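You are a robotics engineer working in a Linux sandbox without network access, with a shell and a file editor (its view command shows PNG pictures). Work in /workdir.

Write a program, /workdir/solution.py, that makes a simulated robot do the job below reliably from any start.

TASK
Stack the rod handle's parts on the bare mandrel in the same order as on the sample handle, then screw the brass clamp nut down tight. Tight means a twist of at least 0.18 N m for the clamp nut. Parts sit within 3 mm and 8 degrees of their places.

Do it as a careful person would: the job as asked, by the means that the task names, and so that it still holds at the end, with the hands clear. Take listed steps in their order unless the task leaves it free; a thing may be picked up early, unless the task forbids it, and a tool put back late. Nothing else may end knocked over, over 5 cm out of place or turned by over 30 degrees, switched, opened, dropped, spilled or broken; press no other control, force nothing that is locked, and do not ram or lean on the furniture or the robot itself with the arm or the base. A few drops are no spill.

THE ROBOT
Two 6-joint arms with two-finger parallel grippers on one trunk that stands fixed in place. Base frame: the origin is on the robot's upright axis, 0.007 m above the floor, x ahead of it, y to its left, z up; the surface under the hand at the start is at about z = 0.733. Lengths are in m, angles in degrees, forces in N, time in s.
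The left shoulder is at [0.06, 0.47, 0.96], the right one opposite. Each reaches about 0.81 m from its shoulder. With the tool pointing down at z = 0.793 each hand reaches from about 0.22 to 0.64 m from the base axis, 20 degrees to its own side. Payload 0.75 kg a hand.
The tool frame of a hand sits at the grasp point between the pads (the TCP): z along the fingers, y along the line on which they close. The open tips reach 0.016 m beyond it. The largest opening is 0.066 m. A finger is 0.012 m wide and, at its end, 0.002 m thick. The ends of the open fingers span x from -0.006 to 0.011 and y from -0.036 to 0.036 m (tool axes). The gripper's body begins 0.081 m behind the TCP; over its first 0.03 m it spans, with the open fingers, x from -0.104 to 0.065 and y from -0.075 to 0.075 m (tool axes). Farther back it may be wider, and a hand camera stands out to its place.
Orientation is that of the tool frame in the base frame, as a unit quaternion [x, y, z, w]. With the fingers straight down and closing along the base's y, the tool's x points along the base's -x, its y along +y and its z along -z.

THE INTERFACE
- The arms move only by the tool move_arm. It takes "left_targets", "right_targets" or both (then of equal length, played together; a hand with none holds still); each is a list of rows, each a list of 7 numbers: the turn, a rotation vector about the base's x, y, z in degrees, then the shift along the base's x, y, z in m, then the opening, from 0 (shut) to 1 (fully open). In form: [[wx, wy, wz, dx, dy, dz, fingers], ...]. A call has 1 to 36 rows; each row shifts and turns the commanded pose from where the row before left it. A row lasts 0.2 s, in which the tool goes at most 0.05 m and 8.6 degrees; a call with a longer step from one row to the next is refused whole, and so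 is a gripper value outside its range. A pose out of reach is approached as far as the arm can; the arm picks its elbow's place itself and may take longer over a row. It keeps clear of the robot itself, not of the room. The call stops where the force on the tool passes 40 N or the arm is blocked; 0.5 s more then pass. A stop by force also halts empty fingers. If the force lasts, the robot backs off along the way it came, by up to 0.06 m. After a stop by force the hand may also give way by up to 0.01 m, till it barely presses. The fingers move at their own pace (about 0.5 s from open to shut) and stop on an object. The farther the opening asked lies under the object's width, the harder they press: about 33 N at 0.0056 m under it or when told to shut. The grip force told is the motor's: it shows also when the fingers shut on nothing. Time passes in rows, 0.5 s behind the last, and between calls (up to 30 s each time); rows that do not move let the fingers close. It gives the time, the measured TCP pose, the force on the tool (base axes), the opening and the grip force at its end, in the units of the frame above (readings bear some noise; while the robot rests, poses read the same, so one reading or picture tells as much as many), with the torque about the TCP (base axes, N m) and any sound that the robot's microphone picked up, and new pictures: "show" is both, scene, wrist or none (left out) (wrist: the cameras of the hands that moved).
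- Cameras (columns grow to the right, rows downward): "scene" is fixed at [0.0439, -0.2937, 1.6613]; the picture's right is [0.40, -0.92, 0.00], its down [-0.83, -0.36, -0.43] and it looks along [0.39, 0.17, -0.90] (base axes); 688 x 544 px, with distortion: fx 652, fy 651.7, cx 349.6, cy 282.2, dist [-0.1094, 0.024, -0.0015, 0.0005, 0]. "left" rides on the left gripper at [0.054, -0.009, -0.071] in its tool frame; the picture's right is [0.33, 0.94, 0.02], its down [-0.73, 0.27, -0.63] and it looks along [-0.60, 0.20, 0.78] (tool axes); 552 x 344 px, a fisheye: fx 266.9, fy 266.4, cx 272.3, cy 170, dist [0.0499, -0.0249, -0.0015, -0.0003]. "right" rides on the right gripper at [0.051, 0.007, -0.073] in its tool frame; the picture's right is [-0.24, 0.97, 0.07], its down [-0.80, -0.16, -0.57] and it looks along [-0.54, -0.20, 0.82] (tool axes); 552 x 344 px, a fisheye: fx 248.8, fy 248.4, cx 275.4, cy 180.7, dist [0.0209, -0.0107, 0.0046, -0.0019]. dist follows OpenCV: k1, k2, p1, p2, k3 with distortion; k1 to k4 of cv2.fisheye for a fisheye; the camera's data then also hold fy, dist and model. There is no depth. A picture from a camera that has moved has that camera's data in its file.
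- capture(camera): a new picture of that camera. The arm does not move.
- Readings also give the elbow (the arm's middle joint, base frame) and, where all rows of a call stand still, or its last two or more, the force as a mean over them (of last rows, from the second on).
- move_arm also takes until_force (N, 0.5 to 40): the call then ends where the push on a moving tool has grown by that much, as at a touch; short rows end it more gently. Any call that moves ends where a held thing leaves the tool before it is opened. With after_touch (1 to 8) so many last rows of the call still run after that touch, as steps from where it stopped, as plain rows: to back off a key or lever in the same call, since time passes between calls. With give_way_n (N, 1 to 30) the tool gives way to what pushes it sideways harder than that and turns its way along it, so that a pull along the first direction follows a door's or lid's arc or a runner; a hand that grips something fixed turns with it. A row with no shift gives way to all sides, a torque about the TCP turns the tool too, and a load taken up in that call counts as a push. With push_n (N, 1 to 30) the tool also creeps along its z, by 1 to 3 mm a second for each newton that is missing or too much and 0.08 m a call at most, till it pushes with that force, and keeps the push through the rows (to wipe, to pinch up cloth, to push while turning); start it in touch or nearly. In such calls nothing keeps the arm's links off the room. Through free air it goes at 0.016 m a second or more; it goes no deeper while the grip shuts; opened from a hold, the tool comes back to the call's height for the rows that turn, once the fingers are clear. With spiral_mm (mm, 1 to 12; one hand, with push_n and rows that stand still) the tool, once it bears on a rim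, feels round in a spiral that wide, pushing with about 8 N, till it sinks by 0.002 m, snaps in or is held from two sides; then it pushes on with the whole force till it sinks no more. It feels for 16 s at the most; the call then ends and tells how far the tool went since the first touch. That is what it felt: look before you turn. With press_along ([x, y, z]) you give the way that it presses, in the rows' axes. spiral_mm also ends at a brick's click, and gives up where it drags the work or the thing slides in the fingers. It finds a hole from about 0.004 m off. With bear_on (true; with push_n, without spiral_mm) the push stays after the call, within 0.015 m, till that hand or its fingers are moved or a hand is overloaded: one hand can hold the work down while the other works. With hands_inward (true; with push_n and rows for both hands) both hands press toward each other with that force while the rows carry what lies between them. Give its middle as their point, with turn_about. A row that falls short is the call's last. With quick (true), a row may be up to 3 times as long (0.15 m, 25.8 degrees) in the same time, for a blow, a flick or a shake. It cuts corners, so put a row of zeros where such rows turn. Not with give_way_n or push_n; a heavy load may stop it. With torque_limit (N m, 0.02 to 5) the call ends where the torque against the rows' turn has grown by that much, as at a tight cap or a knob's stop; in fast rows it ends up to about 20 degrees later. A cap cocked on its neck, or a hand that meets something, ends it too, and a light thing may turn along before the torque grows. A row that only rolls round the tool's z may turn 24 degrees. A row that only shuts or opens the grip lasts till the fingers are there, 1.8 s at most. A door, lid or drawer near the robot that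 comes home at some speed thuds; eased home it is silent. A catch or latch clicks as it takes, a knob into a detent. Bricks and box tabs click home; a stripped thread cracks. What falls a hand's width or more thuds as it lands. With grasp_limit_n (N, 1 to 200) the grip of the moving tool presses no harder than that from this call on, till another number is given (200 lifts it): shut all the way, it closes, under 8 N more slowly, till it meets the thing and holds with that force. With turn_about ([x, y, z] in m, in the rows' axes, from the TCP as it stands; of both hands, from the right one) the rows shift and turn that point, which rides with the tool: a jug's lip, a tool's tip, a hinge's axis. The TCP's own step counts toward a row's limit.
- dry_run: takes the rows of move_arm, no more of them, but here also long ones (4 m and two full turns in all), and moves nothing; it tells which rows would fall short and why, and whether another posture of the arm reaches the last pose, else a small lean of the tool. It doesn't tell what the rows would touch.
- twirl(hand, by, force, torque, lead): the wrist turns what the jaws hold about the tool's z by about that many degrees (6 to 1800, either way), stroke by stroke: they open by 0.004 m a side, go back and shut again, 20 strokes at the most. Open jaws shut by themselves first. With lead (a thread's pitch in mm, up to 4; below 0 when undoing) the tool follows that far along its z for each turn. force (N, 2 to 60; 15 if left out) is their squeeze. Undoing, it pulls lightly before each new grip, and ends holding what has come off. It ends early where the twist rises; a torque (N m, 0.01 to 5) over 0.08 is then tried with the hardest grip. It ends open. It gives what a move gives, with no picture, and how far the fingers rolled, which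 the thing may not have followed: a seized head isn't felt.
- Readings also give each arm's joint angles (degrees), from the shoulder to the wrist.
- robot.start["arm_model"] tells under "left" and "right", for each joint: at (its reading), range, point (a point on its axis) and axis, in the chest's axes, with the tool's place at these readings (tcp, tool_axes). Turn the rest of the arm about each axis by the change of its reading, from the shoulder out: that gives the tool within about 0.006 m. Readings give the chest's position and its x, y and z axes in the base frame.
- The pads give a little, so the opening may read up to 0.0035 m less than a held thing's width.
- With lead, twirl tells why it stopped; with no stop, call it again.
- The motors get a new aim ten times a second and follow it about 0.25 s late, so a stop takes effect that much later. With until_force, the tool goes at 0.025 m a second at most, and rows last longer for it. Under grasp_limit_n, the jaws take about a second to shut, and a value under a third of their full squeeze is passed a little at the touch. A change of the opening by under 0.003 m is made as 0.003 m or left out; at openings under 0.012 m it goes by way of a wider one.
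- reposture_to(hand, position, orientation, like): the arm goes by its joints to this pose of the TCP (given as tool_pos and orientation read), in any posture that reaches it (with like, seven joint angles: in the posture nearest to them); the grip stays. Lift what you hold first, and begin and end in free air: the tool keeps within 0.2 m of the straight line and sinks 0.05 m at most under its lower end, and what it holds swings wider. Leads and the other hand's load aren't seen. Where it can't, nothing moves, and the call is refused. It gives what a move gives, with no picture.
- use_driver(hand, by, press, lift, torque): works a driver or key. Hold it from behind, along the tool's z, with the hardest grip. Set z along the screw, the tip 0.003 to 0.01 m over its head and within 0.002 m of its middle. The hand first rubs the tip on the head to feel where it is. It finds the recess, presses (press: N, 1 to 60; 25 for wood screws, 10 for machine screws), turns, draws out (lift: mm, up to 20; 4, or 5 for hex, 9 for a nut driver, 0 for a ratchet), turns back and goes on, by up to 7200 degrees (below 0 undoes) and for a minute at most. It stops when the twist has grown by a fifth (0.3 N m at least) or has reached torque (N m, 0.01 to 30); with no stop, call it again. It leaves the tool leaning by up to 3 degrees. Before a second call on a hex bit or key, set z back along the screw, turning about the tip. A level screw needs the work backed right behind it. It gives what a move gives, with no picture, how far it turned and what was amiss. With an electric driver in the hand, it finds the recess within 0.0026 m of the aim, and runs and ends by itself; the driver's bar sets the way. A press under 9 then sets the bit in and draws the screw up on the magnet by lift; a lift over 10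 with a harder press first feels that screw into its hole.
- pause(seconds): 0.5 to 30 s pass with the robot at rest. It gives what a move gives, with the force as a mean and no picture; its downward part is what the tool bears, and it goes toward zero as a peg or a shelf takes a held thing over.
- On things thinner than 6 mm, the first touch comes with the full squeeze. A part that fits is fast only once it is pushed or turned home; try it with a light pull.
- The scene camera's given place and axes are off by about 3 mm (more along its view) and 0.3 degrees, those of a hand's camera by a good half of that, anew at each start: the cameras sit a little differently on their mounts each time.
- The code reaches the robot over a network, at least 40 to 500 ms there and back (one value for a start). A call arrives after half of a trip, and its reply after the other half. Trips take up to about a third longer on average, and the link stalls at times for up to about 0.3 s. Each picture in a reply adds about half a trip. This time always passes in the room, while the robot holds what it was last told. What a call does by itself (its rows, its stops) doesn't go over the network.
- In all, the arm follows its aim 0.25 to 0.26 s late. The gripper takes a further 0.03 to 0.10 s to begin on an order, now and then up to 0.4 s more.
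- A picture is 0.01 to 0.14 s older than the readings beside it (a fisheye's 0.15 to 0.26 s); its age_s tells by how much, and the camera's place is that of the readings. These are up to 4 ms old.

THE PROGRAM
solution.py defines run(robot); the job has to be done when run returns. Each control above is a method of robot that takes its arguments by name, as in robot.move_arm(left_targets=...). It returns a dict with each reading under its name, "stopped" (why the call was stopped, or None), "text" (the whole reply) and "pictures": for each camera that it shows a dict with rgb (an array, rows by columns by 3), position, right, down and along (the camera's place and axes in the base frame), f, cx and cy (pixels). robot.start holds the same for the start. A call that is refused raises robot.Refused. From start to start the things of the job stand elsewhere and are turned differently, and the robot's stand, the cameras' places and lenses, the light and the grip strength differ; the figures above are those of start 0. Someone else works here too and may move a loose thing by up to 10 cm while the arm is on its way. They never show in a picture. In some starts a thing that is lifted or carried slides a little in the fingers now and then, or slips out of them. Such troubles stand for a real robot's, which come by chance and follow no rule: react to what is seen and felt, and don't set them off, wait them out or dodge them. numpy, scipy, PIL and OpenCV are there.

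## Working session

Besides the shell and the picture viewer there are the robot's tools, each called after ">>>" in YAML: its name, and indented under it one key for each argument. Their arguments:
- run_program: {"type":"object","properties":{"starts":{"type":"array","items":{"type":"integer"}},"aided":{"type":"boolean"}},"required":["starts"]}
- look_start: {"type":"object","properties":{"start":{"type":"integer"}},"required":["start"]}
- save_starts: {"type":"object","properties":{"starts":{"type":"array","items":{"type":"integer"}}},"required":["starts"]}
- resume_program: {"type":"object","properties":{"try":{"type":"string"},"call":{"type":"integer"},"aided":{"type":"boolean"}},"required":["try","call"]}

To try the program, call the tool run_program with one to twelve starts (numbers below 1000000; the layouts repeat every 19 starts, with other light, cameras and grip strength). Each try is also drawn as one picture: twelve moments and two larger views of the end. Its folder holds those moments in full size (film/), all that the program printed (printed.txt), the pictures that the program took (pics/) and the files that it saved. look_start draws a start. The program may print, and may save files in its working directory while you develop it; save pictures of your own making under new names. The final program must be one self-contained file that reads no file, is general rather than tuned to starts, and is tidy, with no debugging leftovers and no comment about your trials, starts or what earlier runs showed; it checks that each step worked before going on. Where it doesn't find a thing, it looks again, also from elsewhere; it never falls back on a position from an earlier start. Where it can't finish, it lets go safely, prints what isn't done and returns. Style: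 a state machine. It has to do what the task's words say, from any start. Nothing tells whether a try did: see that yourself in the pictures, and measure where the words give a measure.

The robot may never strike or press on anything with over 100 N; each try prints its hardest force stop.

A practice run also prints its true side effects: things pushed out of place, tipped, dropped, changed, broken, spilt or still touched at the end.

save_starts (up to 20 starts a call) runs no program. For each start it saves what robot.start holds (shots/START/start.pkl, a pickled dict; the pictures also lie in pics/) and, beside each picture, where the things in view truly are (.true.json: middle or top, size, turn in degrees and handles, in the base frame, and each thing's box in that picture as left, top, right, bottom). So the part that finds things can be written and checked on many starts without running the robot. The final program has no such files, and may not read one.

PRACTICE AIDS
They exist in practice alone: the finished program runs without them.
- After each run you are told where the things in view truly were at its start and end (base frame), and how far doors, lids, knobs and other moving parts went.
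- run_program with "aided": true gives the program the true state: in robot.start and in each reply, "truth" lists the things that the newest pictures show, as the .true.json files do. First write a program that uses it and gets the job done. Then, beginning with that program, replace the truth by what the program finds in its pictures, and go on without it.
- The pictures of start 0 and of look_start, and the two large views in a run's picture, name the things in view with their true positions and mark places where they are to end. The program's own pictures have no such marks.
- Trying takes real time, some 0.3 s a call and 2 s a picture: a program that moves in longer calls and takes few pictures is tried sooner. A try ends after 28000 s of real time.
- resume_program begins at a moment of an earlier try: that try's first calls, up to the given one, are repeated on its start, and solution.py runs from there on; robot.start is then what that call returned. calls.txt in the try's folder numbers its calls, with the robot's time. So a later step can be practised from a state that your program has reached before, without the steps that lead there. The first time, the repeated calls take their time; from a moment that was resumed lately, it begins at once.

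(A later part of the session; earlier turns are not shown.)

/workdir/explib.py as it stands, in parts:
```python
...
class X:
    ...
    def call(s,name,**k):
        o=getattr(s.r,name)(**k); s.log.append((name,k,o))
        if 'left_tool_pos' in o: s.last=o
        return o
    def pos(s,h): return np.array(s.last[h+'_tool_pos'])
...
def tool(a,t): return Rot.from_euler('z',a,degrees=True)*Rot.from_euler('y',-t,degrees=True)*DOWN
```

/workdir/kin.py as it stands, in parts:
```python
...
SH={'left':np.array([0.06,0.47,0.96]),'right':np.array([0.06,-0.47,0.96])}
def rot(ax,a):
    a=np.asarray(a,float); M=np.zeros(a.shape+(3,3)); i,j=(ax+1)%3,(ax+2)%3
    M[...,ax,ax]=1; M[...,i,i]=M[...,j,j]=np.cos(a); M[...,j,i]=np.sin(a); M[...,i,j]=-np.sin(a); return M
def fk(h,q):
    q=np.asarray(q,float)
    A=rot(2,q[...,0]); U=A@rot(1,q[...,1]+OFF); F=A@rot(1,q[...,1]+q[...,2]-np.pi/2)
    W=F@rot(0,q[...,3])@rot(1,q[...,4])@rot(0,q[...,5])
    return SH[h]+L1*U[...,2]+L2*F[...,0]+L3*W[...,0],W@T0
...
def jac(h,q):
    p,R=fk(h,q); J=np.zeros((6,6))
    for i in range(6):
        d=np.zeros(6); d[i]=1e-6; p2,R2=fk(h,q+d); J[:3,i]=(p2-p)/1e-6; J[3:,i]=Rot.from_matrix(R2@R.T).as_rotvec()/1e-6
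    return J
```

```bash
cd /workdir && python - <<'EOF'
import pickle,numpy as np
from kin import *
np.set_printoptions(precision=2,suppress=True,linewidth=200)
d=pickle.load(open('runs/009_start8/id.pkl','rb'))
for i,(h,qc,qm,ja,F,M,s) in enumerate(d[:57]):
    q=np.array(ja)[[0,1,3,4,5,6]]*(1 if h=='right' else np.array([-1,1,1,-1,1,-1]))
    tau=jac(h,np.radians(q)).T@np.r_[F,M]
    print(i,np.degrees(qc)[:3],q[:3],np.degrees(qc)-q,tau)
EOF
```

```text
0 [40.   32.18 42.84] [39.8 32.  42.8] [ 0.2   0.18  0.04 -1.   -0.53 -0.2 ] [0.11 1.29 2.81 0.07 2.21 0.03]
1 [40.   32.18 42.84] [39.7 32.1 42.7] [ 0.3   0.08  0.14 -1.   -0.63  0.1 ] [-0.12  1.42  2.84 -0.08  2.14  0.01]
2 [40.6  32.78 42.24] [40.  32.8 42. ] [ 0.6  -0.02  0.24 -1.   -0.63  0.2 ] [-0.31  1.17  2.78 -0.16  2.25  0.  ]
3 [41.2  33.38 41.64] [40.6 33.7 40.7] [ 0.6  -0.32  0.94 -1.   -1.03  0.5 ] [-0.14  1.64  3.07 -0.14  2.33 -0.02]
4 [41.8  33.98 41.04] [41.2 34.4 40. ] [ 0.6  -0.42  1.04 -1.   -1.13  0.2 ] [-0.14  1.54  3.04 -0.17  2.4  -0.01]
5 [42.4  34.58 40.44] [41.8 34.4 40. ] [ 0.6   0.18  0.44 -0.8  -0.43  0.5 ] [-0.59  0.28  0.7  -0.24  0.62 -0.03]
6 [43.   35.18 39.84] [42.4 35.3 39.1] [ 0.6  -0.12  0.74 -0.8  -0.73  0.  ] [-0.14  1.31  2.59 -0.15  2.04  0.01]
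7 [42.4  34.58 40.44] [42.1 35.3 39.1] [ 0.3  -0.72  1.34 -1.1  -1.23 -0.2 ] [ 0.36  0.08  0.24  0.19  0.28 -0.02]
8 [41.8  33.98 41.04] [41.5 35.3 40. ] [ 0.3  -1.32  1.04 -1.2  -0.93 -0.  ] [-0.09 -0.74 -1.88  0.03 -1.58 -0.03]
9 [41.2  33.38 41.64] [40.8 35.3 40.1] [ 0.4  -1.92  1.54 -1.5  -1.33  0.3 ] [-0.07 -0.81 -1.75  0.05 -1.39  0.01]
10 [40.6  32.78 42.24] [40.2 35.3 40.7] [ 0.4  -2.52  1.54 -1.5  -1.33  0.  ] [ 0.14 -1.02 -2.87  0.12 -2.53  0.02]
11 [40.   32.18 42.84] [39.7 34.6 41.6] [ 0.3  -2.42  1.24 -1.3  -1.13  0.2 ] [ 0.44 -0.06 -2.26  0.23 -2.46  0.  ]
12 [39.4  31.58 43.44] [39.  34.2 41.9] [ 0.4  -2.62  1.54 -1.2  -1.33  0.4 ] [-0.44 -0.31 -1.99 -0.1  -1.99  0.04]
13 [38.8  30.98 44.04] [38.5 33.8 42.2] [ 0.3  -2.82  1.84 -1.1  -1.63  0.  ] [ 0.06 -1.59 -3.2   0.04 -2.47 -0.01]
14 [38.2  30.38 44.64] [37.9 33.2 42.8] [ 0.3  -2.82  1.84 -1.1  -1.63  0.2 ] [ 0.1  -0.87 -2.78  0.07 -2.45  0.03]
15 [37.6  29.78 45.24] [37.3 32.5 43.5] [ 0.3  -2.72  1.74 -1.2  -1.53  0.4 ] [ 0.04 -0.84 -2.29  0.02 -1.93  0.01]
16 [37.   29.18 45.84] [36.6 31.9 44.1] [ 0.4  -2.72  1.74 -1.2  -1.53  0.2 ] [ 0.57 -1.21 -3.24  0.14 -2.67  0.02]
17 [37.6  29.78 45.24] [36.9 31.8 44.3] [ 0.7  -2.02  0.94 -1.1  -0.83  0.5 ] [-0.14 -0.5  -2.45 -0.13 -2.26 -0.01]
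18 [38.2  30.38 44.64] [37.5 31.8 44.1] [ 0.7  -1.42  0.54 -1.2  -0.63  0.3 ] [-0.22  1.56  1.98 -0.1   1.09 -0.02]
19 [38.8  30.98 44.04] [38.2 31.8 43.2] [ 0.6  -0.82  0.84 -0.9  -0.93  0.6 ] [-0.73  1.52  2.48 -0.29  1.66  0.03]
20 [39.4  31.58 43.44] [38.9 31.8 43.1] [ 0.5  -0.22  0.34 -0.7  -0.53  0.3 ] [-0.13  1.1   2.12 -0.09  1.54 -0.01]
21 [40.   32.18 42.84] [39.4 32.2 42.3] [ 0.6  -0.02  0.54 -1.1  -0.63  0.2 ] [ 0.09  1.24  2.77 -0.05  2.2   0.01]
22 [40.   32.18 42.84] [39.4 32.2 42.3] [ 0.6  -0.02  0.54 -1.1  -0.73  0.2 ] [ 0.06  1.35  2.79 -0.03  2.16  0.02]
23 [40.   32.18 42.84] [39.4 32.2 42.3] [ 0.6  -0.02  0.54 -1.1  -0.73  0.2 ] [-0.38  1.12  2.72 -0.21  2.22  0.01]
24 [43.   35.18 39.84] [42.4 35.  39.8] [ 0.6   0.18  0.04 -0.9  -0.33  0.5 ] [ 0.05  1.73  3.15 -0.12  2.41 -0.01]
25 [37.   29.18 45.84] [36.6 32.  43.7] [ 0.4  -2.82  2.14 -1.5  -1.73  0.2 ] [ 0.16 -0.93 -2.86  0.08 -2.47  0.02]
26 [43.   35.18 39.84] [42.4 34.9 39.9] [ 0.6   0.28 -0.06 -0.8  -0.33  0.4 ] [ 0.08  1.35  2.88 -0.07  2.32  0.03]
27 [40.   32.18 42.84] [39.5 34.9 40.7] [ 0.5  -2.72  2.14 -1.4  -1.73  0.  ] [ 0.08 -0.82 -2.49  0.11 -2.23  0.02]
28 [15.   15.03 93.35] [14.6 16.4 92.6] [ 0.4  -1.37  0.75 -1.1  -1.28  1.  ] [ 0.15 -0.13 -2.34  0.11 -1.48  0.  ]
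29 [15.   15.03 93.35] [14.5 16.4 92.8] [ 0.5  -1.37  0.55 -1.2  -1.18  1.  ] [ 0.05  0.12 -1.92  0.01 -1.28 -0.01]
30 [15.6  15.63 92.75] [14.9 16.4 92.8] [ 0.7  -0.77 -0.05 -0.9  -0.48  0.9 ] [-0.35  0.31 -0.9  -0.15 -0.8   0.02]
31 [16.2  16.23 92.15] [15.4 16.4 92.4] [ 0.8  -0.17 -0.25 -1.2  -0.58  1.2 ] [ 0.11  1.04  1.87 -0.05  0.71 -0.05]
32 [16.8  16.83 91.55] [16.  16.4 92.1] [ 0.8   0.43 -0.55 -1.1  -0.38  1.4 ] [-0.15  0.37  1.88 -0.2   1.02 -0.03]
33 [17.4  17.43 90.95] [16.7 16.6 91.4] [ 0.7   0.83 -0.45 -0.8  -0.48  0.9 ] [ 0.38  0.64  2.51  0.02  1.37 -0.03]
34 [18.   18.03 90.35] [17.4 17.3 90.6] [ 0.6   0.73 -0.25 -0.8  -0.78  0.9 ] [ 0.11  0.59  2.37 -0.09  1.26 -0.01]
35 [17.4  17.43 90.95] [17.1 17.3 90.6] [ 0.3   0.13  0.35 -1.   -0.98  0.5 ] [-0.33 -0.39 -0.82 -0.07 -0.24  0.02]
36 [16.8  16.83 91.55] [16.4 17.3 90.8] [ 0.4  -0.47  0.75 -1.2  -1.28  0.9 ] [-0.24 -0.67 -1.81 -0.04 -0.85 -0.  ]
37 [16.2  16.23 92.15] [15.6 17.3 91.7] [ 0.6  -1.07  0.45 -1.6  -1.08  1.1 ] [ 0.33 -0.38 -2.42  0.21 -1.44  0.02]
38 [15.6  15.63 92.75] [15.1 17.1 92.2] [ 0.5  -1.47  0.55 -1.3  -1.08  0.8 ] [-0.21 -0.44 -2.6   0.01 -1.51  0.02]
39 [15.   15.03 93.35] [14.7 16.6 92.7] [ 0.3  -1.57  0.65 -1.1  -1.18  0.9 ] [-0.25  0.26 -1.91 -0.09 -1.32 -0.02]
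40 [14.4  14.43 93.95] [13.9 15.7 93.7] [ 0.5  -1.27  0.25 -1.5  -0.78  1.  ] [ 0.16 -0.3  -2.62  0.14 -1.57  0.02]
41 [13.8  13.83 94.55] [13.3 15.4 93.8] [ 0.5  -1.57  0.75 -1.4  -1.38  0.8 ] [ 0.54  0.27 -2.23  0.28 -1.59  0.01]
42 [13.2  13.23 95.15] [12.9 14.6 94.5] [ 0.3  -1.37  0.65 -1.3  -1.28  0.9 ] [ 0.24 -0.37 -2.5   0.18 -1.48  0.02]
43 [12.6  12.63 95.75] [12.2 14.  95.1] [ 0.4  -1.37  0.65 -1.3  -1.08  0.8 ] [ 0.2  -0.15 -2.21  0.15 -1.38  0.04]
44 [12.   12.03 96.35] [11.5 13.6 95.6] [ 0.5  -1.57  0.75 -1.6  -1.38  1.3 ] [-0.02  0.13 -1.91  0.03 -1.25  0.04]
45 [12.6  12.63 95.75] [11.8 13.5 95.7] [ 0.8  -0.87  0.05 -1.2  -0.68  1.2 ] [ 0.04  0.69 -0.42 -0.02 -0.69 -0.04]
46 [13.2  13.23 95.15] [12.6 13.5 95.5] [ 0.6  -0.27 -0.35 -0.9  -0.58  1.2 ] [-0.36  1.04  1.86 -0.16  0.68  0.01]
47 [13.8  13.83 94.55] [12.9 13.5 95.1] [ 0.9   0.33 -0.55 -1.2  -0.48  1.3 ] [ 0.05  0.6   1.75 -0.03  0.8  -0.01]
48 [14.4  14.43 93.95] [13.7 13.5 94.6] [ 0.7   0.93 -0.65 -1.1  -0.28  1.3 ] [ 0.07  0.7   2.33 -0.04  1.19 -0.02]
49 [15.   15.03 93.35] [14.3 14.3 93.6] [ 0.7   0.73 -0.25 -1.1  -0.78  1.  ] [-0.03  0.49  1.83 -0.09  0.96 -0.01]
50 [15.   15.03 93.35] [14.3 14.3 93.6] [ 0.7   0.73 -0.25 -1.1  -0.78  1.  ] [ 0.08 -0.1   0.94  0.01  0.79  0.  ]
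51 [15.   15.03 93.35] [14.3 14.3 93.6] [ 0.7   0.73 -0.25 -1.1  -0.78  1.  ] [-0.23 -0.51  0.62 -0.09  0.74  0.  ]
52 [18.   18.03 90.35] [17.3 17.  91.2] [ 0.7   1.03 -0.85 -0.9  -0.18  1.  ] [-0.01 -0.12  1.78 -0.12  1.22 -0.02]
53 [12.   12.03 96.35] [11.4 13.4 95.8] [ 0.6  -1.37  0.55 -1.4  -1.18  1.4 ] [ 0.21 -0.41 -2.34  0.12 -1.3   0.01]
54 [18.   18.03 90.35] [17.3 17.  90.9] [ 0.7   1.03 -0.55 -0.8  -0.58  1.  ] [-0.16  0.81  2.53 -0.2   1.31 -0.02]
55 [15.   15.03 93.35] [14.7 16.5 92.7] [ 0.3  -1.47  0.65 -1.2  -1.38  0.6 ] [-0.03 -0.17 -2.3   0.07 -1.42  0.07]
56 [  0.   -11.17  98.52] [-0.6 -9.6 97.9] [ 0.6  -1.57  0.62 -1.2  -0.85  0.6 ] [-0.21  1.01  0.89 -0.07 -0.25  0.02]
```

```bash
cd /workdir && python - <<'EOF'
import pickle,numpy as np
from kin import *
np.set_printoptions(precision=2,suppress=True,linewidth=200)
d=pickle.load(open('runs/009_start8/id.pkl','rb'))
prev=None
for i,(h,qc,qm,ja,F,M,s) in enumerate(d[:52]):
    pc,Rc=fk(h,qc); pm,Rm=fk(h,qm); A=rot(2,qc[0])
    if prev is not None: print(i,'row',Rot.from_matrix(Rc@prev[1].T).as_rotvec(degrees=True),(pc-prev[0])*1000,'got',Rot.from_matrix(Rm@prev[3].T).as_rotvec(degrees=True),(pm-prev[2])*1000,'err',A.T@(pm-pc)*1000,A.T@Rot.from_matrix(Rm@Rc.T).as_rotvec(degrees=True))
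    prev=pc,Rc,pm,Rm
EOF
```

```text
1 row [-0. -0.  0.] [-0. -0.  0.] got [0.11 0.04 0.21] [ 0.5 -0.4 -0.4] err [-1.84  0.64  1.3 ] [ 0.95  0.26 -0.01]
2 row [0.05 0.83 0.16] [-4.53  5.67 -2.19] got [-0.1   0.94  0.01] [-2.8  3.6 -2.2] err [-1.87 -2.04  1.29] [ 0.91  0.43 -0.17]
3 row [0.03 0.83 0.16] [-4.62  5.58 -2.17] got [0.09 0.76 0.4 ] [-3.6  5.8 -1.4] err [-0.98 -2.52  2.07] [0.91 0.34 0.06]
4 row [0.01 0.83 0.17] [-4.71  5.49 -2.16] got [-0.1   0.94  0.01] [-5.3  6.  -2.3] err [-1.1  -1.74  1.92] [ 0.9   0.48 -0.11]
5 row [-0.01  0.83  0.18] [-4.79  5.4  -2.14] got [0.3  0.22 0.46] [-4.4  5.1 -0.2] err [-1.03 -2.21  3.86] [ 0.72 -0.18  0.17]
6 row [-0.02  0.83  0.18] [-4.88  5.3  -2.12] got [-0.19  1.16 -0.31] [-4.8  5.2 -3.5] err [-1.07 -2.32  2.48] [ 0.82  0.17 -0.33]
7 row [ 0.02 -0.83 -0.18] [ 4.88 -5.3   2.12] got [-0.24 -0.33  0.01] [ 3.  -2.3 -0. ] err [-0.41  1.15  0.36] [ 0.96  0.73 -0.14]
8 row [ 0.01 -0.83 -0.18] [ 4.79 -5.4   2.14] got [-0.09 -0.4   0.11] [ 5.6 -3.9 -4.3] err [ 1.18  1.72 -6.08] [1.16 1.12 0.15]
9 row [-0.01 -0.83 -0.17] [ 4.71 -5.49  2.16] got [-0.03 -0.25  0.  ] [ 5.7 -5.6 -0.6] err [ 1.84  1.   -8.83] [1.52 1.58 0.32]
10 row [-0.03 -0.83 -0.16] [ 4.62 -5.58  2.17] got [-0.48 -0.41 -0.6 ] [ 5.4 -4.8 -2.7] err [  2.93   1.1  -13.71] [ 1.45  2.19 -0.13]
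11 row [-0.05 -0.83 -0.16] [ 4.53 -5.67  2.19] got [-0.19 -0.8   0.12] [ 4.1 -5.5  1. ] err [  2.69   1.53 -14.9 ] [1.33 2.32 0.13]
12 row [-0.07 -0.83 -0.15] [ 4.44 -5.75  2.21] got [-0.19 -0.8   0.01] [ 5.1 -6.   1.5] err [  3.03   0.95 -15.61] [1.23 2.44 0.28]
13 row [-0.09 -0.83 -0.15] [ 4.34 -5.84  2.23] got [-0.2  -0.81 -0.35] [ 4.5 -5.5  2.2] err [  3.35   1.14 -15.64] [1.14 2.54 0.05]
14 row [-0.11 -0.83 -0.14] [ 4.25 -5.92  2.25] got [-0.05 -0.87 -0.03] [ 4.3 -5.8  3. ] err [  3.46   1.24 -14.88] [1.13 2.48 0.15]
15 row [-0.12 -0.83 -0.13] [ 4.15 -6.    2.26] got [-0.09 -0.76 -0.1 ] [ 3.8 -5.8  1.6] err [  3.29   1.64 -15.55] [1.18 2.53 0.17]
16 row [-0.14 -0.83 -0.13] [ 4.05 -6.07  2.28] got [-0.09 -0.77 -0.21] [ 4.4 -6.3  2.4] err [  3.41   1.28 -15.43] [1.24 2.55 0.07]
17 row [0.14 0.83 0.13] [-4.05  6.07 -2.28] got [0.54 0.19 0.  ] [-2.3  2.9  0.2] err [  2.88  -2.33 -12.95] [ 1.19  1.8  -0.03]
18 row [0.12 0.83 0.13] [-4.15  6.   -2.26] got [ 0.24  0.69 -0.  ] [-5.7  5.4  0.8] err [ 1.26 -1.87 -9.88] [ 1.21  1.61 -0.16]
19 row [0.11 0.83 0.14] [-4.25  5.92 -2.25] got [0.36 0.01 0.47] [-5.   5.4  4.5] err [ 0.33 -1.82 -3.14] [0.91 0.8  0.18]
20 row [0.09 0.83 0.15] [-4.34  5.84 -2.23] got [ 0.1   0.4  -0.11] [-5.   5.3  0.4] err [-0.53 -1.82 -0.51] [ 0.65  0.45 -0.08]
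21 row [0.07 0.83 0.15] [-4.44  5.75 -2.21] got [0.67 0.85 0.  ] [-4.9  5.5  1. ] err [-1.07 -1.71  2.7 ] [ 1.13  0.08 -0.23]
22 row [0. 0. 0.] [0. 0. 0.] got [ 0. -0. -0.] [-0.1 -0.   0. ] err [-1.15 -1.64  2.7 ] [ 1.13  0.08 -0.23]
23 row [0. 0. 0.] [0. 0. 0.] got [0. 0. 0.] [0. 0. 0.] err [-1.15 -1.64  2.7 ] [ 1.13  0.08 -0.23]
24 row [0.06 4.16 0.85] [-23.52  27.44 -10.78] got [-0.09  3.98  1.16] [-23.1  26.7 -11.8] err [-1.42 -2.41  1.68] [0.89 0.02 0.02]
25 row [-0.58 -8.31 -1.53] [ 44.75 -57.01  22.01] got [-1.44 -6.13 -1.47] [ 46.  -50.6   6.6] err [  3.7    1.82 -13.73] [1.53 2.34 0.09]
26 row [0.58 8.31 1.53] [-44.75  57.01 -22.01] got [1.34 6.1  1.36] [-45.7  50.2  -5.7] err [-1.47 -2.9   2.58] [ 0.78  0.06 -0.08]
27 row [-0.06 -4.16 -0.85] [ 23.52 -27.44  10.78] got [-0.98 -2.06 -0.88] [ 24.5 -21.9  -4.9] err [  2.99   0.64 -13.1 ] [ 1.44  2.28 -0.12]
28 row [ -0.   0. -25.] [  22.67 -212.69 -120.  ] got [ -0.17  -0.48 -24.7 ] [  19.2 -214.5 -113.4] err [-1.38  0.99 -6.5 ] [1.06 1.94 0.17]
29 row [-0. -0.  0.] [0. 0. 0.] got [ 0. -0. -0.] [-0.1 -0.4 -0.1] err [-1.58  0.63 -6.6 ] [1.06 1.94 0.17]
30 row [ 0.39  0.73 -0.19] [-0.95  6.37 -1.41] got [ 0.35 -0.07 -0.48] [-0.7  3.9  0. ] err [-2.   -1.8  -5.19] [ 0.84  1.17 -0.11]
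31 row [ 0.37  0.74 -0.18] [-1.05  6.37 -1.4 ] got [0.85 0.57 0.  ] [-1.8  5.8  1.9] err [-2.9  -2.12 -1.89] [1.27 0.86 0.08]
32 row [ 0.36  0.75 -0.17] [-1.15  6.37 -1.39] got [ 0.33  0.16 -0.01] [-1.7  6.1  1.6] err [-3.53 -2.19  1.1 ] [1.07 0.29 0.25]
33 row [ 0.35  0.76 -0.17] [-1.25  6.37 -1.37] got [ 0.15  0.49 -0.58] [-1.2  6.1  1.8] err [-3.58 -2.42  4.27] [ 0.81  0.08 -0.17]
34 row [ 0.33  0.76 -0.16] [-1.35  6.36 -1.36] got [0.36 0.86 0.02] [-1.2  6.8 -1.1] err [-3.33 -2.02  4.53] [0.86 0.15 0.  ]
35 row [-0.33 -0.76  0.16] [ 1.35 -6.36  1.36] got [-0.3  -0.39 -0.01] [ 2.2 -2.6 -0.2] err [-1.37  1.29  2.97] [ 1.01  0.51 -0.17]
36 row [-0.35 -0.76  0.17] [ 1.25 -6.37  1.37] got [-0.28 -0.39  0.47] [ 1.8 -6.  -1.1] err [-0.75  1.46  0.5 ] [1.17 0.86 0.14]
37 row [-0.36 -0.75  0.17] [ 1.15 -6.37  1.39] got [-0.24  0.08  0.01] [ 0.2 -7.  -4.5] err [-1.85  1.12 -5.39] [ 1.5   1.64 -0.03]
38 row [-0.37 -0.74  0.18] [ 1.05 -6.37  1.4 ] got [-0.64 -0.43  0.01] [ 1.7 -6.9 -1.5] err [-1.38  0.41 -8.29] [ 1.31  2.03 -0.2 ]
39 row [-0.39 -0.73  0.19] [ 0.95 -6.37  1.41] got [-0.59 -0.66  0.58] [ 0.7 -5.3  1.7] err [-1.35  1.5  -8.  ] [1.09 2.17 0.17]
40 row [-0.4  -0.72  0.19] [ 0.85 -6.36  1.42] got [ 0.14 -1.02 -0.01] [ 0.4 -6.6  1.5] err [-1.85  1.37 -7.92] [ 1.51  1.76 -0.02]
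41 row [-0.41 -0.71  0.2 ] [ 0.75 -6.36  1.43] got [-0.64 -0.43  0.01] [ 1.4 -6.7  1.7] err [-1.32  0.86 -7.66] [ 1.34  2.1  -0.22]
42 row [-0.43 -0.7   0.2 ] [ 0.65 -6.35  1.44] got [-0.57 -0.89  0.57] [ 0.2 -5.2  1.9] err [-1.5   2.06 -7.2 ] [1.13 1.98 0.14]
43 row [-0.44 -0.69  0.21] [ 0.55 -6.34  1.45] got [-0.34 -0.86  0.13] [ 1.1 -6.6  1. ] err [-1.04  1.67 -7.66] [1.16 1.82 0.06]
44 row [-0.45 -0.69  0.21] [ 0.45 -6.32  1.46] got [-0.2  -0.26  0.34] [ 0.2 -6.6  1. ] err [-1.35  1.44 -8.12] [1.47 2.2  0.18]
45 row [ 0.45  0.69 -0.21] [-0.45  6.32 -1.46] got [ 0.25 -0.09 -0.45] [-0.9  3.1  0.7] err [-2.48 -1.59 -5.96] [ 1.13  1.47 -0.05]
46 row [ 0.44  0.69 -0.21] [-0.55  6.34 -1.45] got [0.18 0.37 0.11] [-1.9  6.1  0.9] err [-3.87 -1.49 -3.6 ] [0.82 1.2  0.27]
47 row [ 0.43  0.7  -0.2 ] [-0.65  6.35 -1.44] got [ 0.88  0.35 -0.47] [-0.9  5.3  1.6] err [-4.38 -2.4  -0.56] [1.2  0.74 0.02]
48 row [ 0.41  0.71 -0.2 ] [-0.75  6.36 -1.43] got [ 0.37 -0.18  0.  ] [-0.6  6.8  2.6] err [-4.16 -1.97  3.48] [ 0.94 -0.14  0.21]
49 row [ 0.4   0.72 -0.19] [-0.85  6.36 -1.42] got [ 0.43  1.1  -0.46] [-0.3  6.6 -0.2] err [-3.59 -1.84  4.7 ] [ 1.07  0.21 -0.07]
50 row [0. 0. 0.] [0. 0. 0.] got [ 0.   -0.    0.13] [-0.1  0.3 -0.1] err [-3.61 -1.52  4.6 ] [1.07 0.21 0.06]
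51 row [0. 0. 0.] [0. 0. 0.] got [0. 0. 0.] [0. 0. 0.] err [-3.61 -1.52  4.6 ] [1.07 0.21 0.06]
```

```bash
cd /workdir && cat explib.py kin.py > solution.py && cat >> solution.py <<'EOF'
def run(robot):
    x=X(robot); out=[]; h='right'
    C=[x.pos(h),x.rot(h).as_matrix()]
    out.append(('start',C[0],C[1],{k:v for k,v in robot.start.items() if k.startswith(h)}))
    def to(tag,p,R):
        d=p-C[0]; w=Rot.from_matrix(R@C[1].T).as_rotvec(degrees=True)
        n=int(max(1,np.ceil(np.linalg.norm(d)/0.03),np.ceil(np.linalg.norm(w)/7)))
        o=x.call('move_arm',**{h+'_targets':[[*map(float,w/n),*map(float,d/n),1.0]]*n})
        C[0],C[1]=p,R
        out.append((tag,p,R,{k:v for k,v in o.items() if k.startswith(h)}))
    for az,t in ((15,0),(40,17)):
        p=SH[h]+0.42*np.array([np.cos(np.radians(15)),np.sin(np.radians(15)),0]); p[2]=1.0
        to('go',p,tool(az,t).as_matrix())
        for ax in (2,0,1):
            to('pre',C[0],rot(ax,np.radians(4))@C[1])
            for k in range(16): to('r%d'%ax,C[0],rot(ax,np.radians(0.1))@C[1])
            to('back',p,tool(az,t).as_matrix())
        if t==0:
          for ax,sg in ((1,1),(2,-1),(0,1)):
            e=np.eye(3)[ax]*sg
            to('pre',C[0]+e*0.03,C[1])
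            for k in range(14): to('p%d'%ax,C[0]+e*0.0002,C[1])
    print(robot.dry_run(right_targets=[[0.13,0.21,0.37,0.00123,0.00234,0.00345,1],[0,0,0,0.5,0,0,1]])['text'])
    pickle.dump(out,open('id.pkl','wb'))
EOF
```

```text
(no output)
```

>>> run_program:
  starts: [8]
  aided: true

```text
start 8: the program ran to its end; ended at 170 s after 156 calls; force stops 0; side effects: none; picture: runs/011_start8/film.png
truly, at the start (base frame, m): mandrel stand middle [0.395, 0.076, 0.85], turned 86.0 degrees; butt ring middle [0.476, -0.077, 0.744], turned 31.0 degrees; trim ring middle [0.314, 0.173, 0.741], turned -132.0 degrees; long cork grip middle [0.324, -0.087, 0.76], turned 26.0 degrees; burl ring middle [0.394, -0.083, 0.743], turned 105.0 degrees; trim ring middle [0.455, -0.21, 0.741], turned 130.0 degrees; rod reel seat middle [0.455, 0.022, 0.766], turned 110.0 degrees; trim ring middle [0.412, -0.107, 0.741], turned 105.0 degrees; short cork grip middle [0.289, 0.217, 0.75], turned -99.0 degrees; burl ring middle [0.295, -0.055, 0.743], turned -173.0 degrees; winding check middle [0.279, 0.123, 0.742], turned -84.0 degrees; clamp nut middle [0.285, 0.02, 0.745], turned 179.0 degrees; lid middle [0.51, 0.066, 0.948], turned -77.0 degrees; sample rod handle middle [0.449, 0.203, 0.852], turned -104.0 degrees; water bottle middle [0.51, 0.066, 0.844], turned -77.0 degrees; spooler plug middle [0.582, 0.156, 0.8], turned -89.0 degrees
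truly, at the end (base frame, m): mandrel stand middle [0.395, 0.076, 0.85], turned 86.0 degrees; butt ring middle [0.476, -0.077, 0.744], turned 31.0 degrees; trim ring middle [0.314, 0.173, 0.741], turned -132.0 degrees; long cork grip middle [0.324, -0.087, 0.76], turned 26.0 degrees; burl ring middle [0.394, -0.083, 0.743], turned 105.0 degrees; trim ring middle [0.455, -0.21, 0.741], turned 130.0 degrees; rod reel seat middle [0.455, 0.022, 0.766], turned 110.0 degrees; trim ring middle [0.412, -0.107, 0.741], turned 105.0 degrees; short cork grip middle [0.289, 0.217, 0.75], turned -99.0 degrees; burl ring middle [0.295, -0.055, 0.743], turned -173.0 degrees; winding check middle [0.279, 0.123, 0.742], turned -84.0 degrees; clamp nut middle [0.285, 0.02, 0.745], turned 179.0 degrees; lid middle [0.51, 0.066, 0.948], turned -77.0 degrees; power switch middle [0.618, -0.423, 0.84], turned to 12.0 degrees (shut -12.0, open 12.0); jog button middle [0.618, -0.421, 0.814], slid to -0.0 (shut 0.0, open 0.004); speed dial middle [0.651, -0.428, 0.839], turned to 0.0 degrees (shut 0.0, open 240.0)
truly, parts that move: power switch turns from -12 (shut) to 12 (open) degrees: 12 at the start, 12 to 12 on the way, 12 at the end; jog button slides from 0 (shut) to 4 (open) mm: -0 at the start, -0 to -0 on the way, -0 at the end; speed dial turns from 0 (shut) to 240 (open) degrees: 0 at the start, 0 to 0 on the way, 0 at the end
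right hand would fall short: row 2 (row 2: the arm is stretched; short by 0.312 m and 0.0 degrees; no clear posture reaches the last pose from here)
```

```bash
cd /workdir && python - <<'EOF'
import pickle,numpy as np
from kin import *
np.set_printoptions(precision=2,suppress=True,linewidth=200)
d=pickle.load(open('runs/011_start8/id.pkl','rb'))
h='right'; D=Rot.from_quat([0,1,0,0])
for i,(t,p,R,o) in enumerate(d):
    Rm=Rot.from_quat(o[h+'_orientation'])
    if t[0]=='p' and t!='pre': print(t,(p*1000).round(1),np.array(o[h+'_tool_pos'])*1000)
    else: print(t,(Rot.from_matrix(R)*D.inv()).as_euler('xyz',degrees=True),(Rm*D.inv()).as_euler('xyz',degrees=True),(Rot.from_matrix(R).as_quat()*1000).round(0),np.array(o[h+'_tool_pos'])*1000)
EOF
```

```text
start [-0.69  0.34 -0.  ] [-0.69  0.34 -0.  ] [   0. 1000.   -6.   -3.] [ 274.7  -93.5 1062.4]
go [ 0.  0. 15.] [ 1.13  0.66 14.82] [-131.  991.    0.    0.] [ 460.2 -361.4 1003.9]
pre [ 0.  0. 19.] [ 1.15  0.62 18.76] [-165.  986.    0.    0.] [ 461.4 -361.7 1003.5]
r2 [ 0.   0.  19.1] [ 1.15  0.62 18.76] [-166.  986.    0.    0.] [ 461.4 -361.7 1003.5]
r2 [ 0.   0.  19.2] [ 1.15  0.62 19.23] [-167.  986.    0.    0.] [ 461.4 -361.7 1003.5]
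r2 [ 0.   0.  19.3] [ 1.15  0.62 19.23] [-168.  986.    0.    0.] [ 461.4 -361.8 1003.5]
r2 [ 0.   0.  19.4] [ 1.15  0.62 19.23] [-168.  986.    0.    0.] [ 461.4 -361.8 1003.5]
r2 [ 0.   0.  19.5] [ 1.15  0.62 19.23] [-169.  986.    0.    0.] [ 461.4 -361.8 1003.5]
r2 [ 0.   0.  19.6] [ 1.15  0.62 19.23] [-170.  985.    0.    0.] [ 461.4 -361.8 1003.5]
r2 [ 0.   0.  19.7] [ 1.15  0.61 19.82] [-171.  985.    0.    0.] [ 461.5 -361.8 1003.5]
r2 [ 0.   0.  19.8] [ 1.15  0.61 19.82] [-172.  985.    0.    0.] [ 461.5 -361.8 1003.5]
r2 [ 0.   0.  19.9] [ 1.15  0.61 19.82] [-173.  985.    0.    0.] [ 461.5 -361.8 1003.5]
r2 [ 0.  0. 20.] [ 1.15  0.61 19.82] [-174.  985.    0.    0.] [ 461.5 -361.8 1003.5]
r2 [ 0.   0.  20.1] [ 1.15  0.61 19.82] [-175.  985.    0.    0.] [ 461.5 -361.8 1003.5]
r2 [ 0.   0.  20.2] [ 1.16  0.61 20.17] [-175.  985.    0.    0.] [ 461.5 -361.9 1003.5]
r2 [ 0.   0.  20.3] [ 1.16  0.61 20.17] [-176.  984.    0.    0.] [ 461.5 -361.9 1003.5]
r2 [ 0.   0.  20.4] [ 1.16  0.61 20.17] [-177.  984.    0.    0.] [ 461.5 -361.9 1003.5]
r2 [ 0.   0.  20.5] [ 1.16  0.61 20.17] [-178.  984.    0.    0.] [ 461.5 -361.9 1003.5]
r2 [ 0.   0.  20.6] [ 1.05  0.62 20.74] [-179.  984.    0.    0.] [ 461.5 -362.  1003.5]
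back [ 0.  0. 15.] [ 1.    0.56 15.52] [-131.  991.    0.    0.] [ 461.7 -362.  1003.5]
pre [ 3.86 -1.03 14.97] [ 4.67 -0.5  14.93] [-130.  991.   35.    5.] [ 465.  -361.3 1000.7]
r0 [ 3.96 -1.06 14.96] [ 4.79 -0.51 14.93] [-130.  991.   35.    5.] [ 464.9 -361.  1000.4]
r0 [ 4.06 -1.09 14.96] [ 4.79 -0.51 14.93] [-130.  991.   36.    5.] [ 464.9 -361.  1000.4]
r0 [ 4.15 -1.11 14.96] [ 5.13 -0.56 15.05] [-130.  991.   37.    5.] [ 464.9 -361.  1000.5]
r0 [ 4.25 -1.14 14.96] [ 5.13 -0.56 15.05] [-130.  991.   38.    5.] [ 464.9 -361.  1000.5]
r0 [ 4.35 -1.16 14.96] [ 5.24 -0.58 15.05] [-130.  991.   39.    5.] [ 465.  -361.  1000.5]
r0 [ 4.44 -1.19 14.95] [ 5.24 -0.58 15.05] [-130.  991.   40.    5.] [ 465.  -361.  1000.5]
r0 [ 4.54 -1.22 14.95] [ 5.36 -0.6  15.16] [-130.  991.   41.    5.] [ 465.  -360.9 1000.6]
r0 [ 4.64 -1.24 14.95] [ 5.36 -0.6  15.16] [-130.  991.   42.    5.] [ 465.  -361.  1000.6]
r0 [ 4.73 -1.27 14.95] [ 5.36 -0.6  15.16] [-130.  991.   42.    6.] [ 465.  -361.  1000.6]
r0 [ 4.83 -1.29 14.95] [ 5.58 -0.62 15.05] [-130.  991.   43.    6.] [ 465.1 -361.1 1000.7]
r0 [ 4.93 -1.32 14.94] [ 5.58 -0.62 15.05] [-130.  990.   44.    6.] [ 465.1 -361.1 1000.7]
r0 [ 5.02 -1.34 14.94] [ 5.81 -0.65 15.04] [-130.  990.   45.    6.] [ 465.1 -361.2 1000.7]
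r0 [ 5.12 -1.37 14.94] [ 5.81 -0.65 15.04] [-130.  990.   46.    6.] [ 465.1 -361.2 1000.7]
r0 [ 5.22 -1.4  14.94] [ 5.94 -0.56 15.16] [-130.  990.   47.    6.] [ 465.2 -361.3 1000.8]
r0 [ 5.31 -1.42 14.93] [ 6.17 -0.59 15.16] [-130.  990.   48.    6.] [ 465.  -360.9 1000.5]
r0 [ 5.41 -1.45 14.93] [ 6.17 -0.59 15.16] [-130.  990.   48.    6.] [ 464.9 -360.9 1000.5]
back [ 0.  0. 15.] [ 1.31  0.29 15.06] [-131.  991.    0.    0.] [ 462.8 -362.8 1001.2]
pre [ 1.04  3.86 15.03] [ 2.12  3.76 15.24] [-130.  991.    5.  -35.] [ 462.6 -362.5 1003.3]
r1 [ 1.06  3.96 15.04] [ 2.25  3.86 15.25] [-130.  991.    5.  -35.] [ 462.7 -362.4 1003.4]
r1 [ 1.09  4.06 15.04] [ 2.25  3.86 15.25] [-130.  991.    5.  -36.] [ 462.7 -362.4 1003.4]
r1 [ 1.11  4.15 15.04] [ 2.25  3.86 15.25] [-130.  991.    5.  -37.] [ 462.7 -362.4 1003.4]
r1 [ 1.14  4.25 15.04] [ 2.21  4.45 15.16] [-130.  991.    5.  -38.] [ 462.7 -362.4 1003.4]
r1 [ 1.17  4.35 15.04] [ 2.23  4.56 15.16] [-130.  991.    5.  -39.] [ 462.7 -362.4 1003.4]
r1 [ 1.19  4.44 15.05] [ 2.23  4.56 15.16] [-130.  991.    5.  -40.] [ 462.7 -362.4 1003.4]
r1 [ 1.22  4.54 15.05] [ 2.21  4.45 15.16] [-130.  991.    5.  -41.] [ 462.7 -362.4 1003.4]
r1 [ 1.25  4.64 15.05] [ 2.21  4.45 15.16] [-130.  991.    5.  -42.] [ 462.7 -362.4 1003.4]
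r1 [ 1.27  4.73 15.05] [ 2.21  4.45 15.16] [-130.  991.    6.  -42.] [ 462.7 -362.4 1003.4]
r1 [ 1.3   4.83 15.05] [ 2.52  4.99 15.19] [-130.  991.    6.  -43.] [ 462.4 -362.3 1003.2]
r1 [ 1.32  4.93 15.06] [ 2.52  4.99 15.19] [-130.  990.    6.  -44.] [ 462.4 -362.3 1003.2]
r1 [ 1.35  5.02 15.06] [ 2.52  4.99 15.19] [-130.  990.    6.  -45.] [ 462.4 -362.3 1003.2]
r1 [ 1.38  5.12 15.06] [ 2.52  4.99 15.19] [-130.  990.    6.  -46.] [ 462.4 -362.3 1003.2]
r1 [ 1.4   5.22 15.06] [ 2.52  4.99 15.19] [-130.  990.    6.  -47.] [ 462.4 -362.3 1003.2]
r1 [ 1.43  5.31 15.07] [ 2.52  4.99 15.19] [-130.  990.    6.  -48.] [ 462.4 -362.3 1003.2]
r1 [ 1.45  5.41 15.07] [ 2.5   5.68 15.31] [-130.  990.    6.  -48.] [ 462.5 -362.3 1003.1]
back [ 0.  0. 15.] [ 1.2   2.04 15.2 ] [-131.  991.    0.    0.] [ 466.3 -361.9  992.3]
pre [ 0.  0. 15.] [ 1.03  0.79 15.18] [-131.  991.    0.    0.] [ 462.8 -333.5  998.3]
p1 [ 465.7 -331.1 1000. ] [ 462.8 -333.3  998.5]
p1 [ 465.7 -330.9 1000. ] [ 463.2 -332.5  999.8]
p1 [ 465.7 -330.7 1000. ] [ 463.1 -332.2  999.8]
p1 [ 465.7 -330.5 1000. ] [ 463.3 -332.2 1000.6]
p1 [ 465.7 -330.3 1000. ] [ 463.3 -332.2 1000.6]
p1 [ 465.7 -330.1 1000. ] [ 463.2 -331.9 1000.6]
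p1 [ 465.7 -329.9 1000. ] [ 463.2 -331.9 1000.6]
p1 [ 465.7 -329.7 1000. ] [ 463.2 -331.9 1000.6]
p1 [ 465.7 -329.5 1000. ] [ 462.9 -331.  1000.7]
p1 [ 465.7 -329.3 1000. ] [ 462.9 -331.  1000.7]
p1 [ 465.7 -329.1 1000. ] [ 462.9 -331.  1000.7]
p1 [ 465.7 -328.9 1000. ] [ 462.9 -331.  1000.7]
p1 [ 465.7 -328.7 1000. ] [ 462.9 -331.  1000.7]
p1 [ 465.7 -328.5 1000. ] [ 462.7 -330.  1000.7]
pre [ 0.  0. 15.] [ 1.12 -0.26 14.94] [-131.  991.    0.    0.] [ 464.2 -329.6  978.6]
p2 [ 465.7 -328.5  969.8] [ 464.2 -329.7  977.9]
p2 [ 465.7 -328.5  969.6] [ 464.2 -329.7  977.5]
p2 [ 465.7 -328.5  969.4] [ 464.2 -329.7  977.4]
p2 [ 465.7 -328.5  969.2] [ 464.2 -329.7  977.4]
p2 [ 465.7 -328.5  969. ] [ 464.2 -329.7  977.4]
p2 [ 465.7 -328.5  968.8] [ 464.2 -329.7  977.4]
p2 [ 465.7 -328.5  968.6] [ 464.3 -329.7  976.3]
p2 [ 465.7 -328.5  968.4] [ 464.3 -329.7  976.3]
p2 [ 465.7 -328.5  968.2] [ 464.3 -329.7  975.9]
p2 [ 465.7 -328.5  968. ] [ 464.3 -329.6  975.6]
p2 [ 465.7 -328.5  967.8] [ 464.3 -329.6  975.6]
p2 [ 465.7 -328.5  967.6] [ 464.3 -329.6  975.6]
p2 [ 465.7 -328.5  967.4] [ 464.3 -329.6  975.3]
p2 [ 465.7 -328.5  967.2] [ 464.3 -329.6  975.3]
pre [ 0.  0. 15.] [ 1.17  0.08 15.17] [-131.  991.    0.    0.] [ 491.1 -327.8  970.2]
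p0 [ 495.9 -328.5  967.2] [ 491.6 -327.7  970.3]
p0 [ 496.1 -328.5  967.2] [ 492.  -328.7  969.8]
p0 [ 496.3 -328.5  967.2] [ 492.  -328.7  969.8]
p0 [ 496.5 -328.5  967.2] [ 493.2 -328.3  970.1]
p0 [ 496.7 -328.5  967.2] [ 493.2 -328.3  970.1]
p0 [ 496.9 -328.5  967.2] [ 493.2 -328.3  970.1]
p0 [ 497.1 -328.5  967.2] [ 493.2 -328.3  970.1]
p0 [ 497.3 -328.5  967.2] [ 493.8 -328.3  969.4]
p0 [ 497.5 -328.5  967.2] [ 493.9 -328.3  969.3]
p0 [ 497.7 -328.5  967.2] [ 493.9 -328.3  969.3]
p0 [ 497.9 -328.5  967.2] [ 493.9 -328.3  969.3]
p0 [ 498.1 -328.5  967.2] [ 494.7 -328.2  969. ]
p0 [ 498.3 -328.5  967.2] [ 494.7 -328.2  969. ]
p0 [ 498.5 -328.5  967.2] [ 494.7 -328.2  969. ]
go [ -0. -17.  40.] [  2.01 -15.39  39.85] [-338.  929.   51.  139.] [ 465.9 -361.2  993.7]
pre [ -0. -17.  44.] [  2.22 -16.12  43.7 ] [-370.  917.   55.  137.] [ 465.2 -362.   993.8]
r2 [ -0.  -17.   44.1] [  2.22 -16.12  43.7 ] [-371.  917.   55.  137.] [ 465.1 -362.   993.8]
r2 [  0.  -17.   44.2] [  2.22 -16.12  43.7 ] [-372.  916.   56.  137.] [ 465.1 -362.   993.8]
r2 [ -0.  -17.   44.3] [  2.22 -16.12  43.7 ] [-373.  916.   56.  137.] [ 465.1 -362.   993.8]
r2 [ -0.  -17.   44.4] [  2.41 -15.85  44.04] [-374.  916.   56.  137.] [ 464.1 -362.   994. ]
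r2 [  0.  -17.   44.5] [  2.41 -15.85  44.04] [-374.  915.   56.  137.] [ 464.1 -362.1  993.9]
r2 [ -0.  -17.   44.6] [  2.41 -15.85  44.04] [-375.  915.   56.  137.] [ 464.1 -362.2  993.9]
r2 [ -0.  -17.   44.7] [  2.41 -15.85  44.04] [-376.  915.   56.  137.] [ 464.1 -362.2  993.9]
r2 [  0.  -17.   44.8] [  2.41 -15.85  44.04] [-377.  914.   56.  137.] [ 464.1 -362.2  994. ]
r2 [  0.  -17.   44.9] [  2.29 -15.97  44.57] [-378.  914.   56.  137.] [ 464.1 -362.1  994. ]
r2 [ -0. -17.  45.] [  2.29 -15.97  44.57] [-378.  914.   57.  137.] [ 464.1 -362.1  994. ]
r2 [ -0.  -17.   45.1] [  2.29 -15.97  44.57] [-379.  913.   57.  137.] [ 464.1 -362.1  994. ]
r2 [ -0.  -17.   45.2] [  2.29 -15.97  44.57] [-380.  913.   57.  136.] [ 464.1 -362.1  994. ]
r2 [ -0.  -17.   45.3] [  2.29 -15.97  44.57] [-381.  913.   57.  136.] [ 464.1 -362.1  994. ]
r2 [  0.  -17.   45.4] [  2.13 -15.93  44.96] [-382.  912.   57.  136.] [ 464.1 -362.1  994. ]
r2 [ -0.  -17.   45.5] [  2.13 -15.93  44.96] [-382.  912.   57.  136.] [ 464.1 -362.1  994. ]
r2 [ -0.  -17.   45.6] [  2.13 -15.93  44.96] [-383.  912.   57.  136.] [ 464.1 -362.1  994. ]
back [ -0. -17.  40.] [  2.17 -15.69  39.72] [-338.  929.   51.  139.] [ 465.6 -362.4  994.1]
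pre [  3.25 -19.54  38.98] [  5.25 -17.82  38.73] [-333.  927.   83.  151.] [ 465.3 -361.1  993.5]
r0 [  3.33 -19.61  38.95] [  5.42 -18.11  38.58] [-333.  927.   84.  151.] [ 464.8 -361.1  994.1]
r0 [  3.42 -19.67  38.92] [  5.6  -18.31  38.58] [-333.  927.   85.  151.] [ 464.6 -361.9  993.6]
r0 [  3.5  -19.73  38.9 ] [  5.6  -18.31  38.58] [-333.  927.   85.  151.] [ 464.6 -361.9  993.7]
r0 [  3.58 -19.8   38.87] [  5.6  -18.31  38.58] [-333.  927.   86.  152.] [ 464.6 -361.9  993.7]
r0 [  3.66 -19.86  38.84] [  5.6  -18.31  38.58] [-333.  927.   87.  152.] [ 464.6 -361.9  993.7]
r0 [  3.75 -19.92  38.81] [  5.84 -18.65  38.67] [-332.  927.   88.  152.] [ 465.1 -362.   994.1]
r0 [  3.83 -19.98  38.78] [  5.84 -18.65  38.67] [-332.  927.   89.  153.] [ 465.1 -362.   994.1]
r0 [  3.91 -20.05  38.76] [  5.84 -18.65  38.67] [-332.  926.   89.  153.] [ 465.1 -362.   994.1]
r0 [  4.   -20.11  38.73] [  5.84 -18.65  38.67] [-332.  926.   90.  153.] [ 465.1 -362.   994.1]
r0 [  4.08 -20.17  38.7 ] [  6.1  -18.97  38.61] [-332.  926.   91.  154.] [ 465.6 -361.9  994.8]
r0 [  4.16 -20.23  38.67] [  6.1  -18.97  38.61] [-332.  926.   92.  154.] [ 465.6 -361.9  994.8]
r0 [  4.25 -20.3   38.64] [  6.1  -18.97  38.61] [-332.  926.   93.  154.] [ 465.6 -361.9  994.8]
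r0 [  4.33 -20.36  38.61] [  6.1  -18.97  38.61] [-331.  926.   93.  154.] [ 465.6 -361.9  994.8]
r0 [  4.41 -20.42  38.58] [  6.1  -18.97  38.61] [-331.  926.   94.  155.] [ 465.6 -361.9  994.8]
r0 [  4.5  -20.48  38.55] [  6.54 -19.24  38.45] [-331.  926.   95.  155.] [ 465.8 -361.6  995.4]
r0 [  4.58 -20.55  38.53] [  6.54 -19.24  38.45] [-331.  926.   96.  155.] [ 465.8 -361.6  995.4]
back [ -0. -17.  40.] [  2.34 -15.98  39.47] [-338.  929.   51.  139.] [ 463.6 -363.2  993. ]
pre [  2.65 -13.92  39.29] [  3.79 -13.94  39.62] [-336.  934.   62.  106.] [ 462.1 -362.3 1004.1]
r1 [  2.71 -13.84  39.28] [  3.79 -13.94  39.62] [-336.  934.   63.  106.] [ 462.1 -362.3 1004.1]
r1 [  2.78 -13.76  39.26] [  4.17 -13.69  39.22] [-336.  934.   63.  105.] [ 461.3 -362.6 1003.7]
r1 [  2.84 -13.69  39.25] [  4.17 -13.69  39.22] [-336.  934.   63.  104.] [ 461.8 -362.5 1003.3]
r1 [  2.91 -13.61  39.23] [  4.17 -13.69  39.22] [-336.  934.   64.  103.] [ 461.8 -362.5 1003.3]
r1 [  2.97 -13.53  39.22] [  4.17 -13.69  39.22] [-336.  934.   64.  102.] [ 461.8 -362.5 1003.3]
r1 [  3.04 -13.45  39.2 ] [  4.17 -13.69  39.22] [-336.  934.   64.  101.] [ 461.8 -362.5 1003.3]
r1 [  3.1  -13.38  39.19] [  4.53 -13.42  39.04] [-336.  934.   64.  101.] [ 462.1 -362.8 1003.2]
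r1 [  3.17 -13.3   39.17] [  4.53 -13.42  39.04] [-336.  934.   65.  100.] [ 462.1 -362.8 1003.2]
r1 [  3.23 -13.22  39.16] [  4.53 -13.42  39.04] [-336.  934.   65.   99.] [ 462.1 -362.8 1003.2]
r1 [  3.3  -13.14  39.14] [  4.53 -13.07  39.05] [-336.  935.   65.   98.] [ 463.1 -363.5 1004.1]
r1 [  3.36 -13.07  39.13] [  4.53 -13.07  39.05] [-336.  935.   66.   97.] [ 463.1 -363.5 1004.1]
r1 [  3.43 -12.99  39.11] [  4.53 -13.07  39.05] [-336.  935.   66.   97.] [ 463.1 -363.5 1004.1]
r1 [  3.49 -12.91  39.1 ] [  4.88 -12.8   38.88] [-336.  935.   66.   96.] [ 461.8 -363.1 1003.8]
r1 [  3.56 -12.83  39.08] [  4.92 -12.7   38.88] [-336.  935.   66.   95.] [ 461.8 -363.1 1003.7]
r1 [  3.62 -12.76  39.07] [  4.92 -12.7   38.88] [-335.  935.   67.   94.] [ 461.8 -363.1 1003.7]
r1 [  3.69 -12.68  39.05] [  4.92 -12.7   38.88] [-335.  935.   67.   93.] [ 461.8 -363.1 1003.7]
back [ -0. -17.  40.] [  2.49 -15.29  39.32] [-338.  929.   51.  139.] [ 465.7 -362.7  993.9]
```

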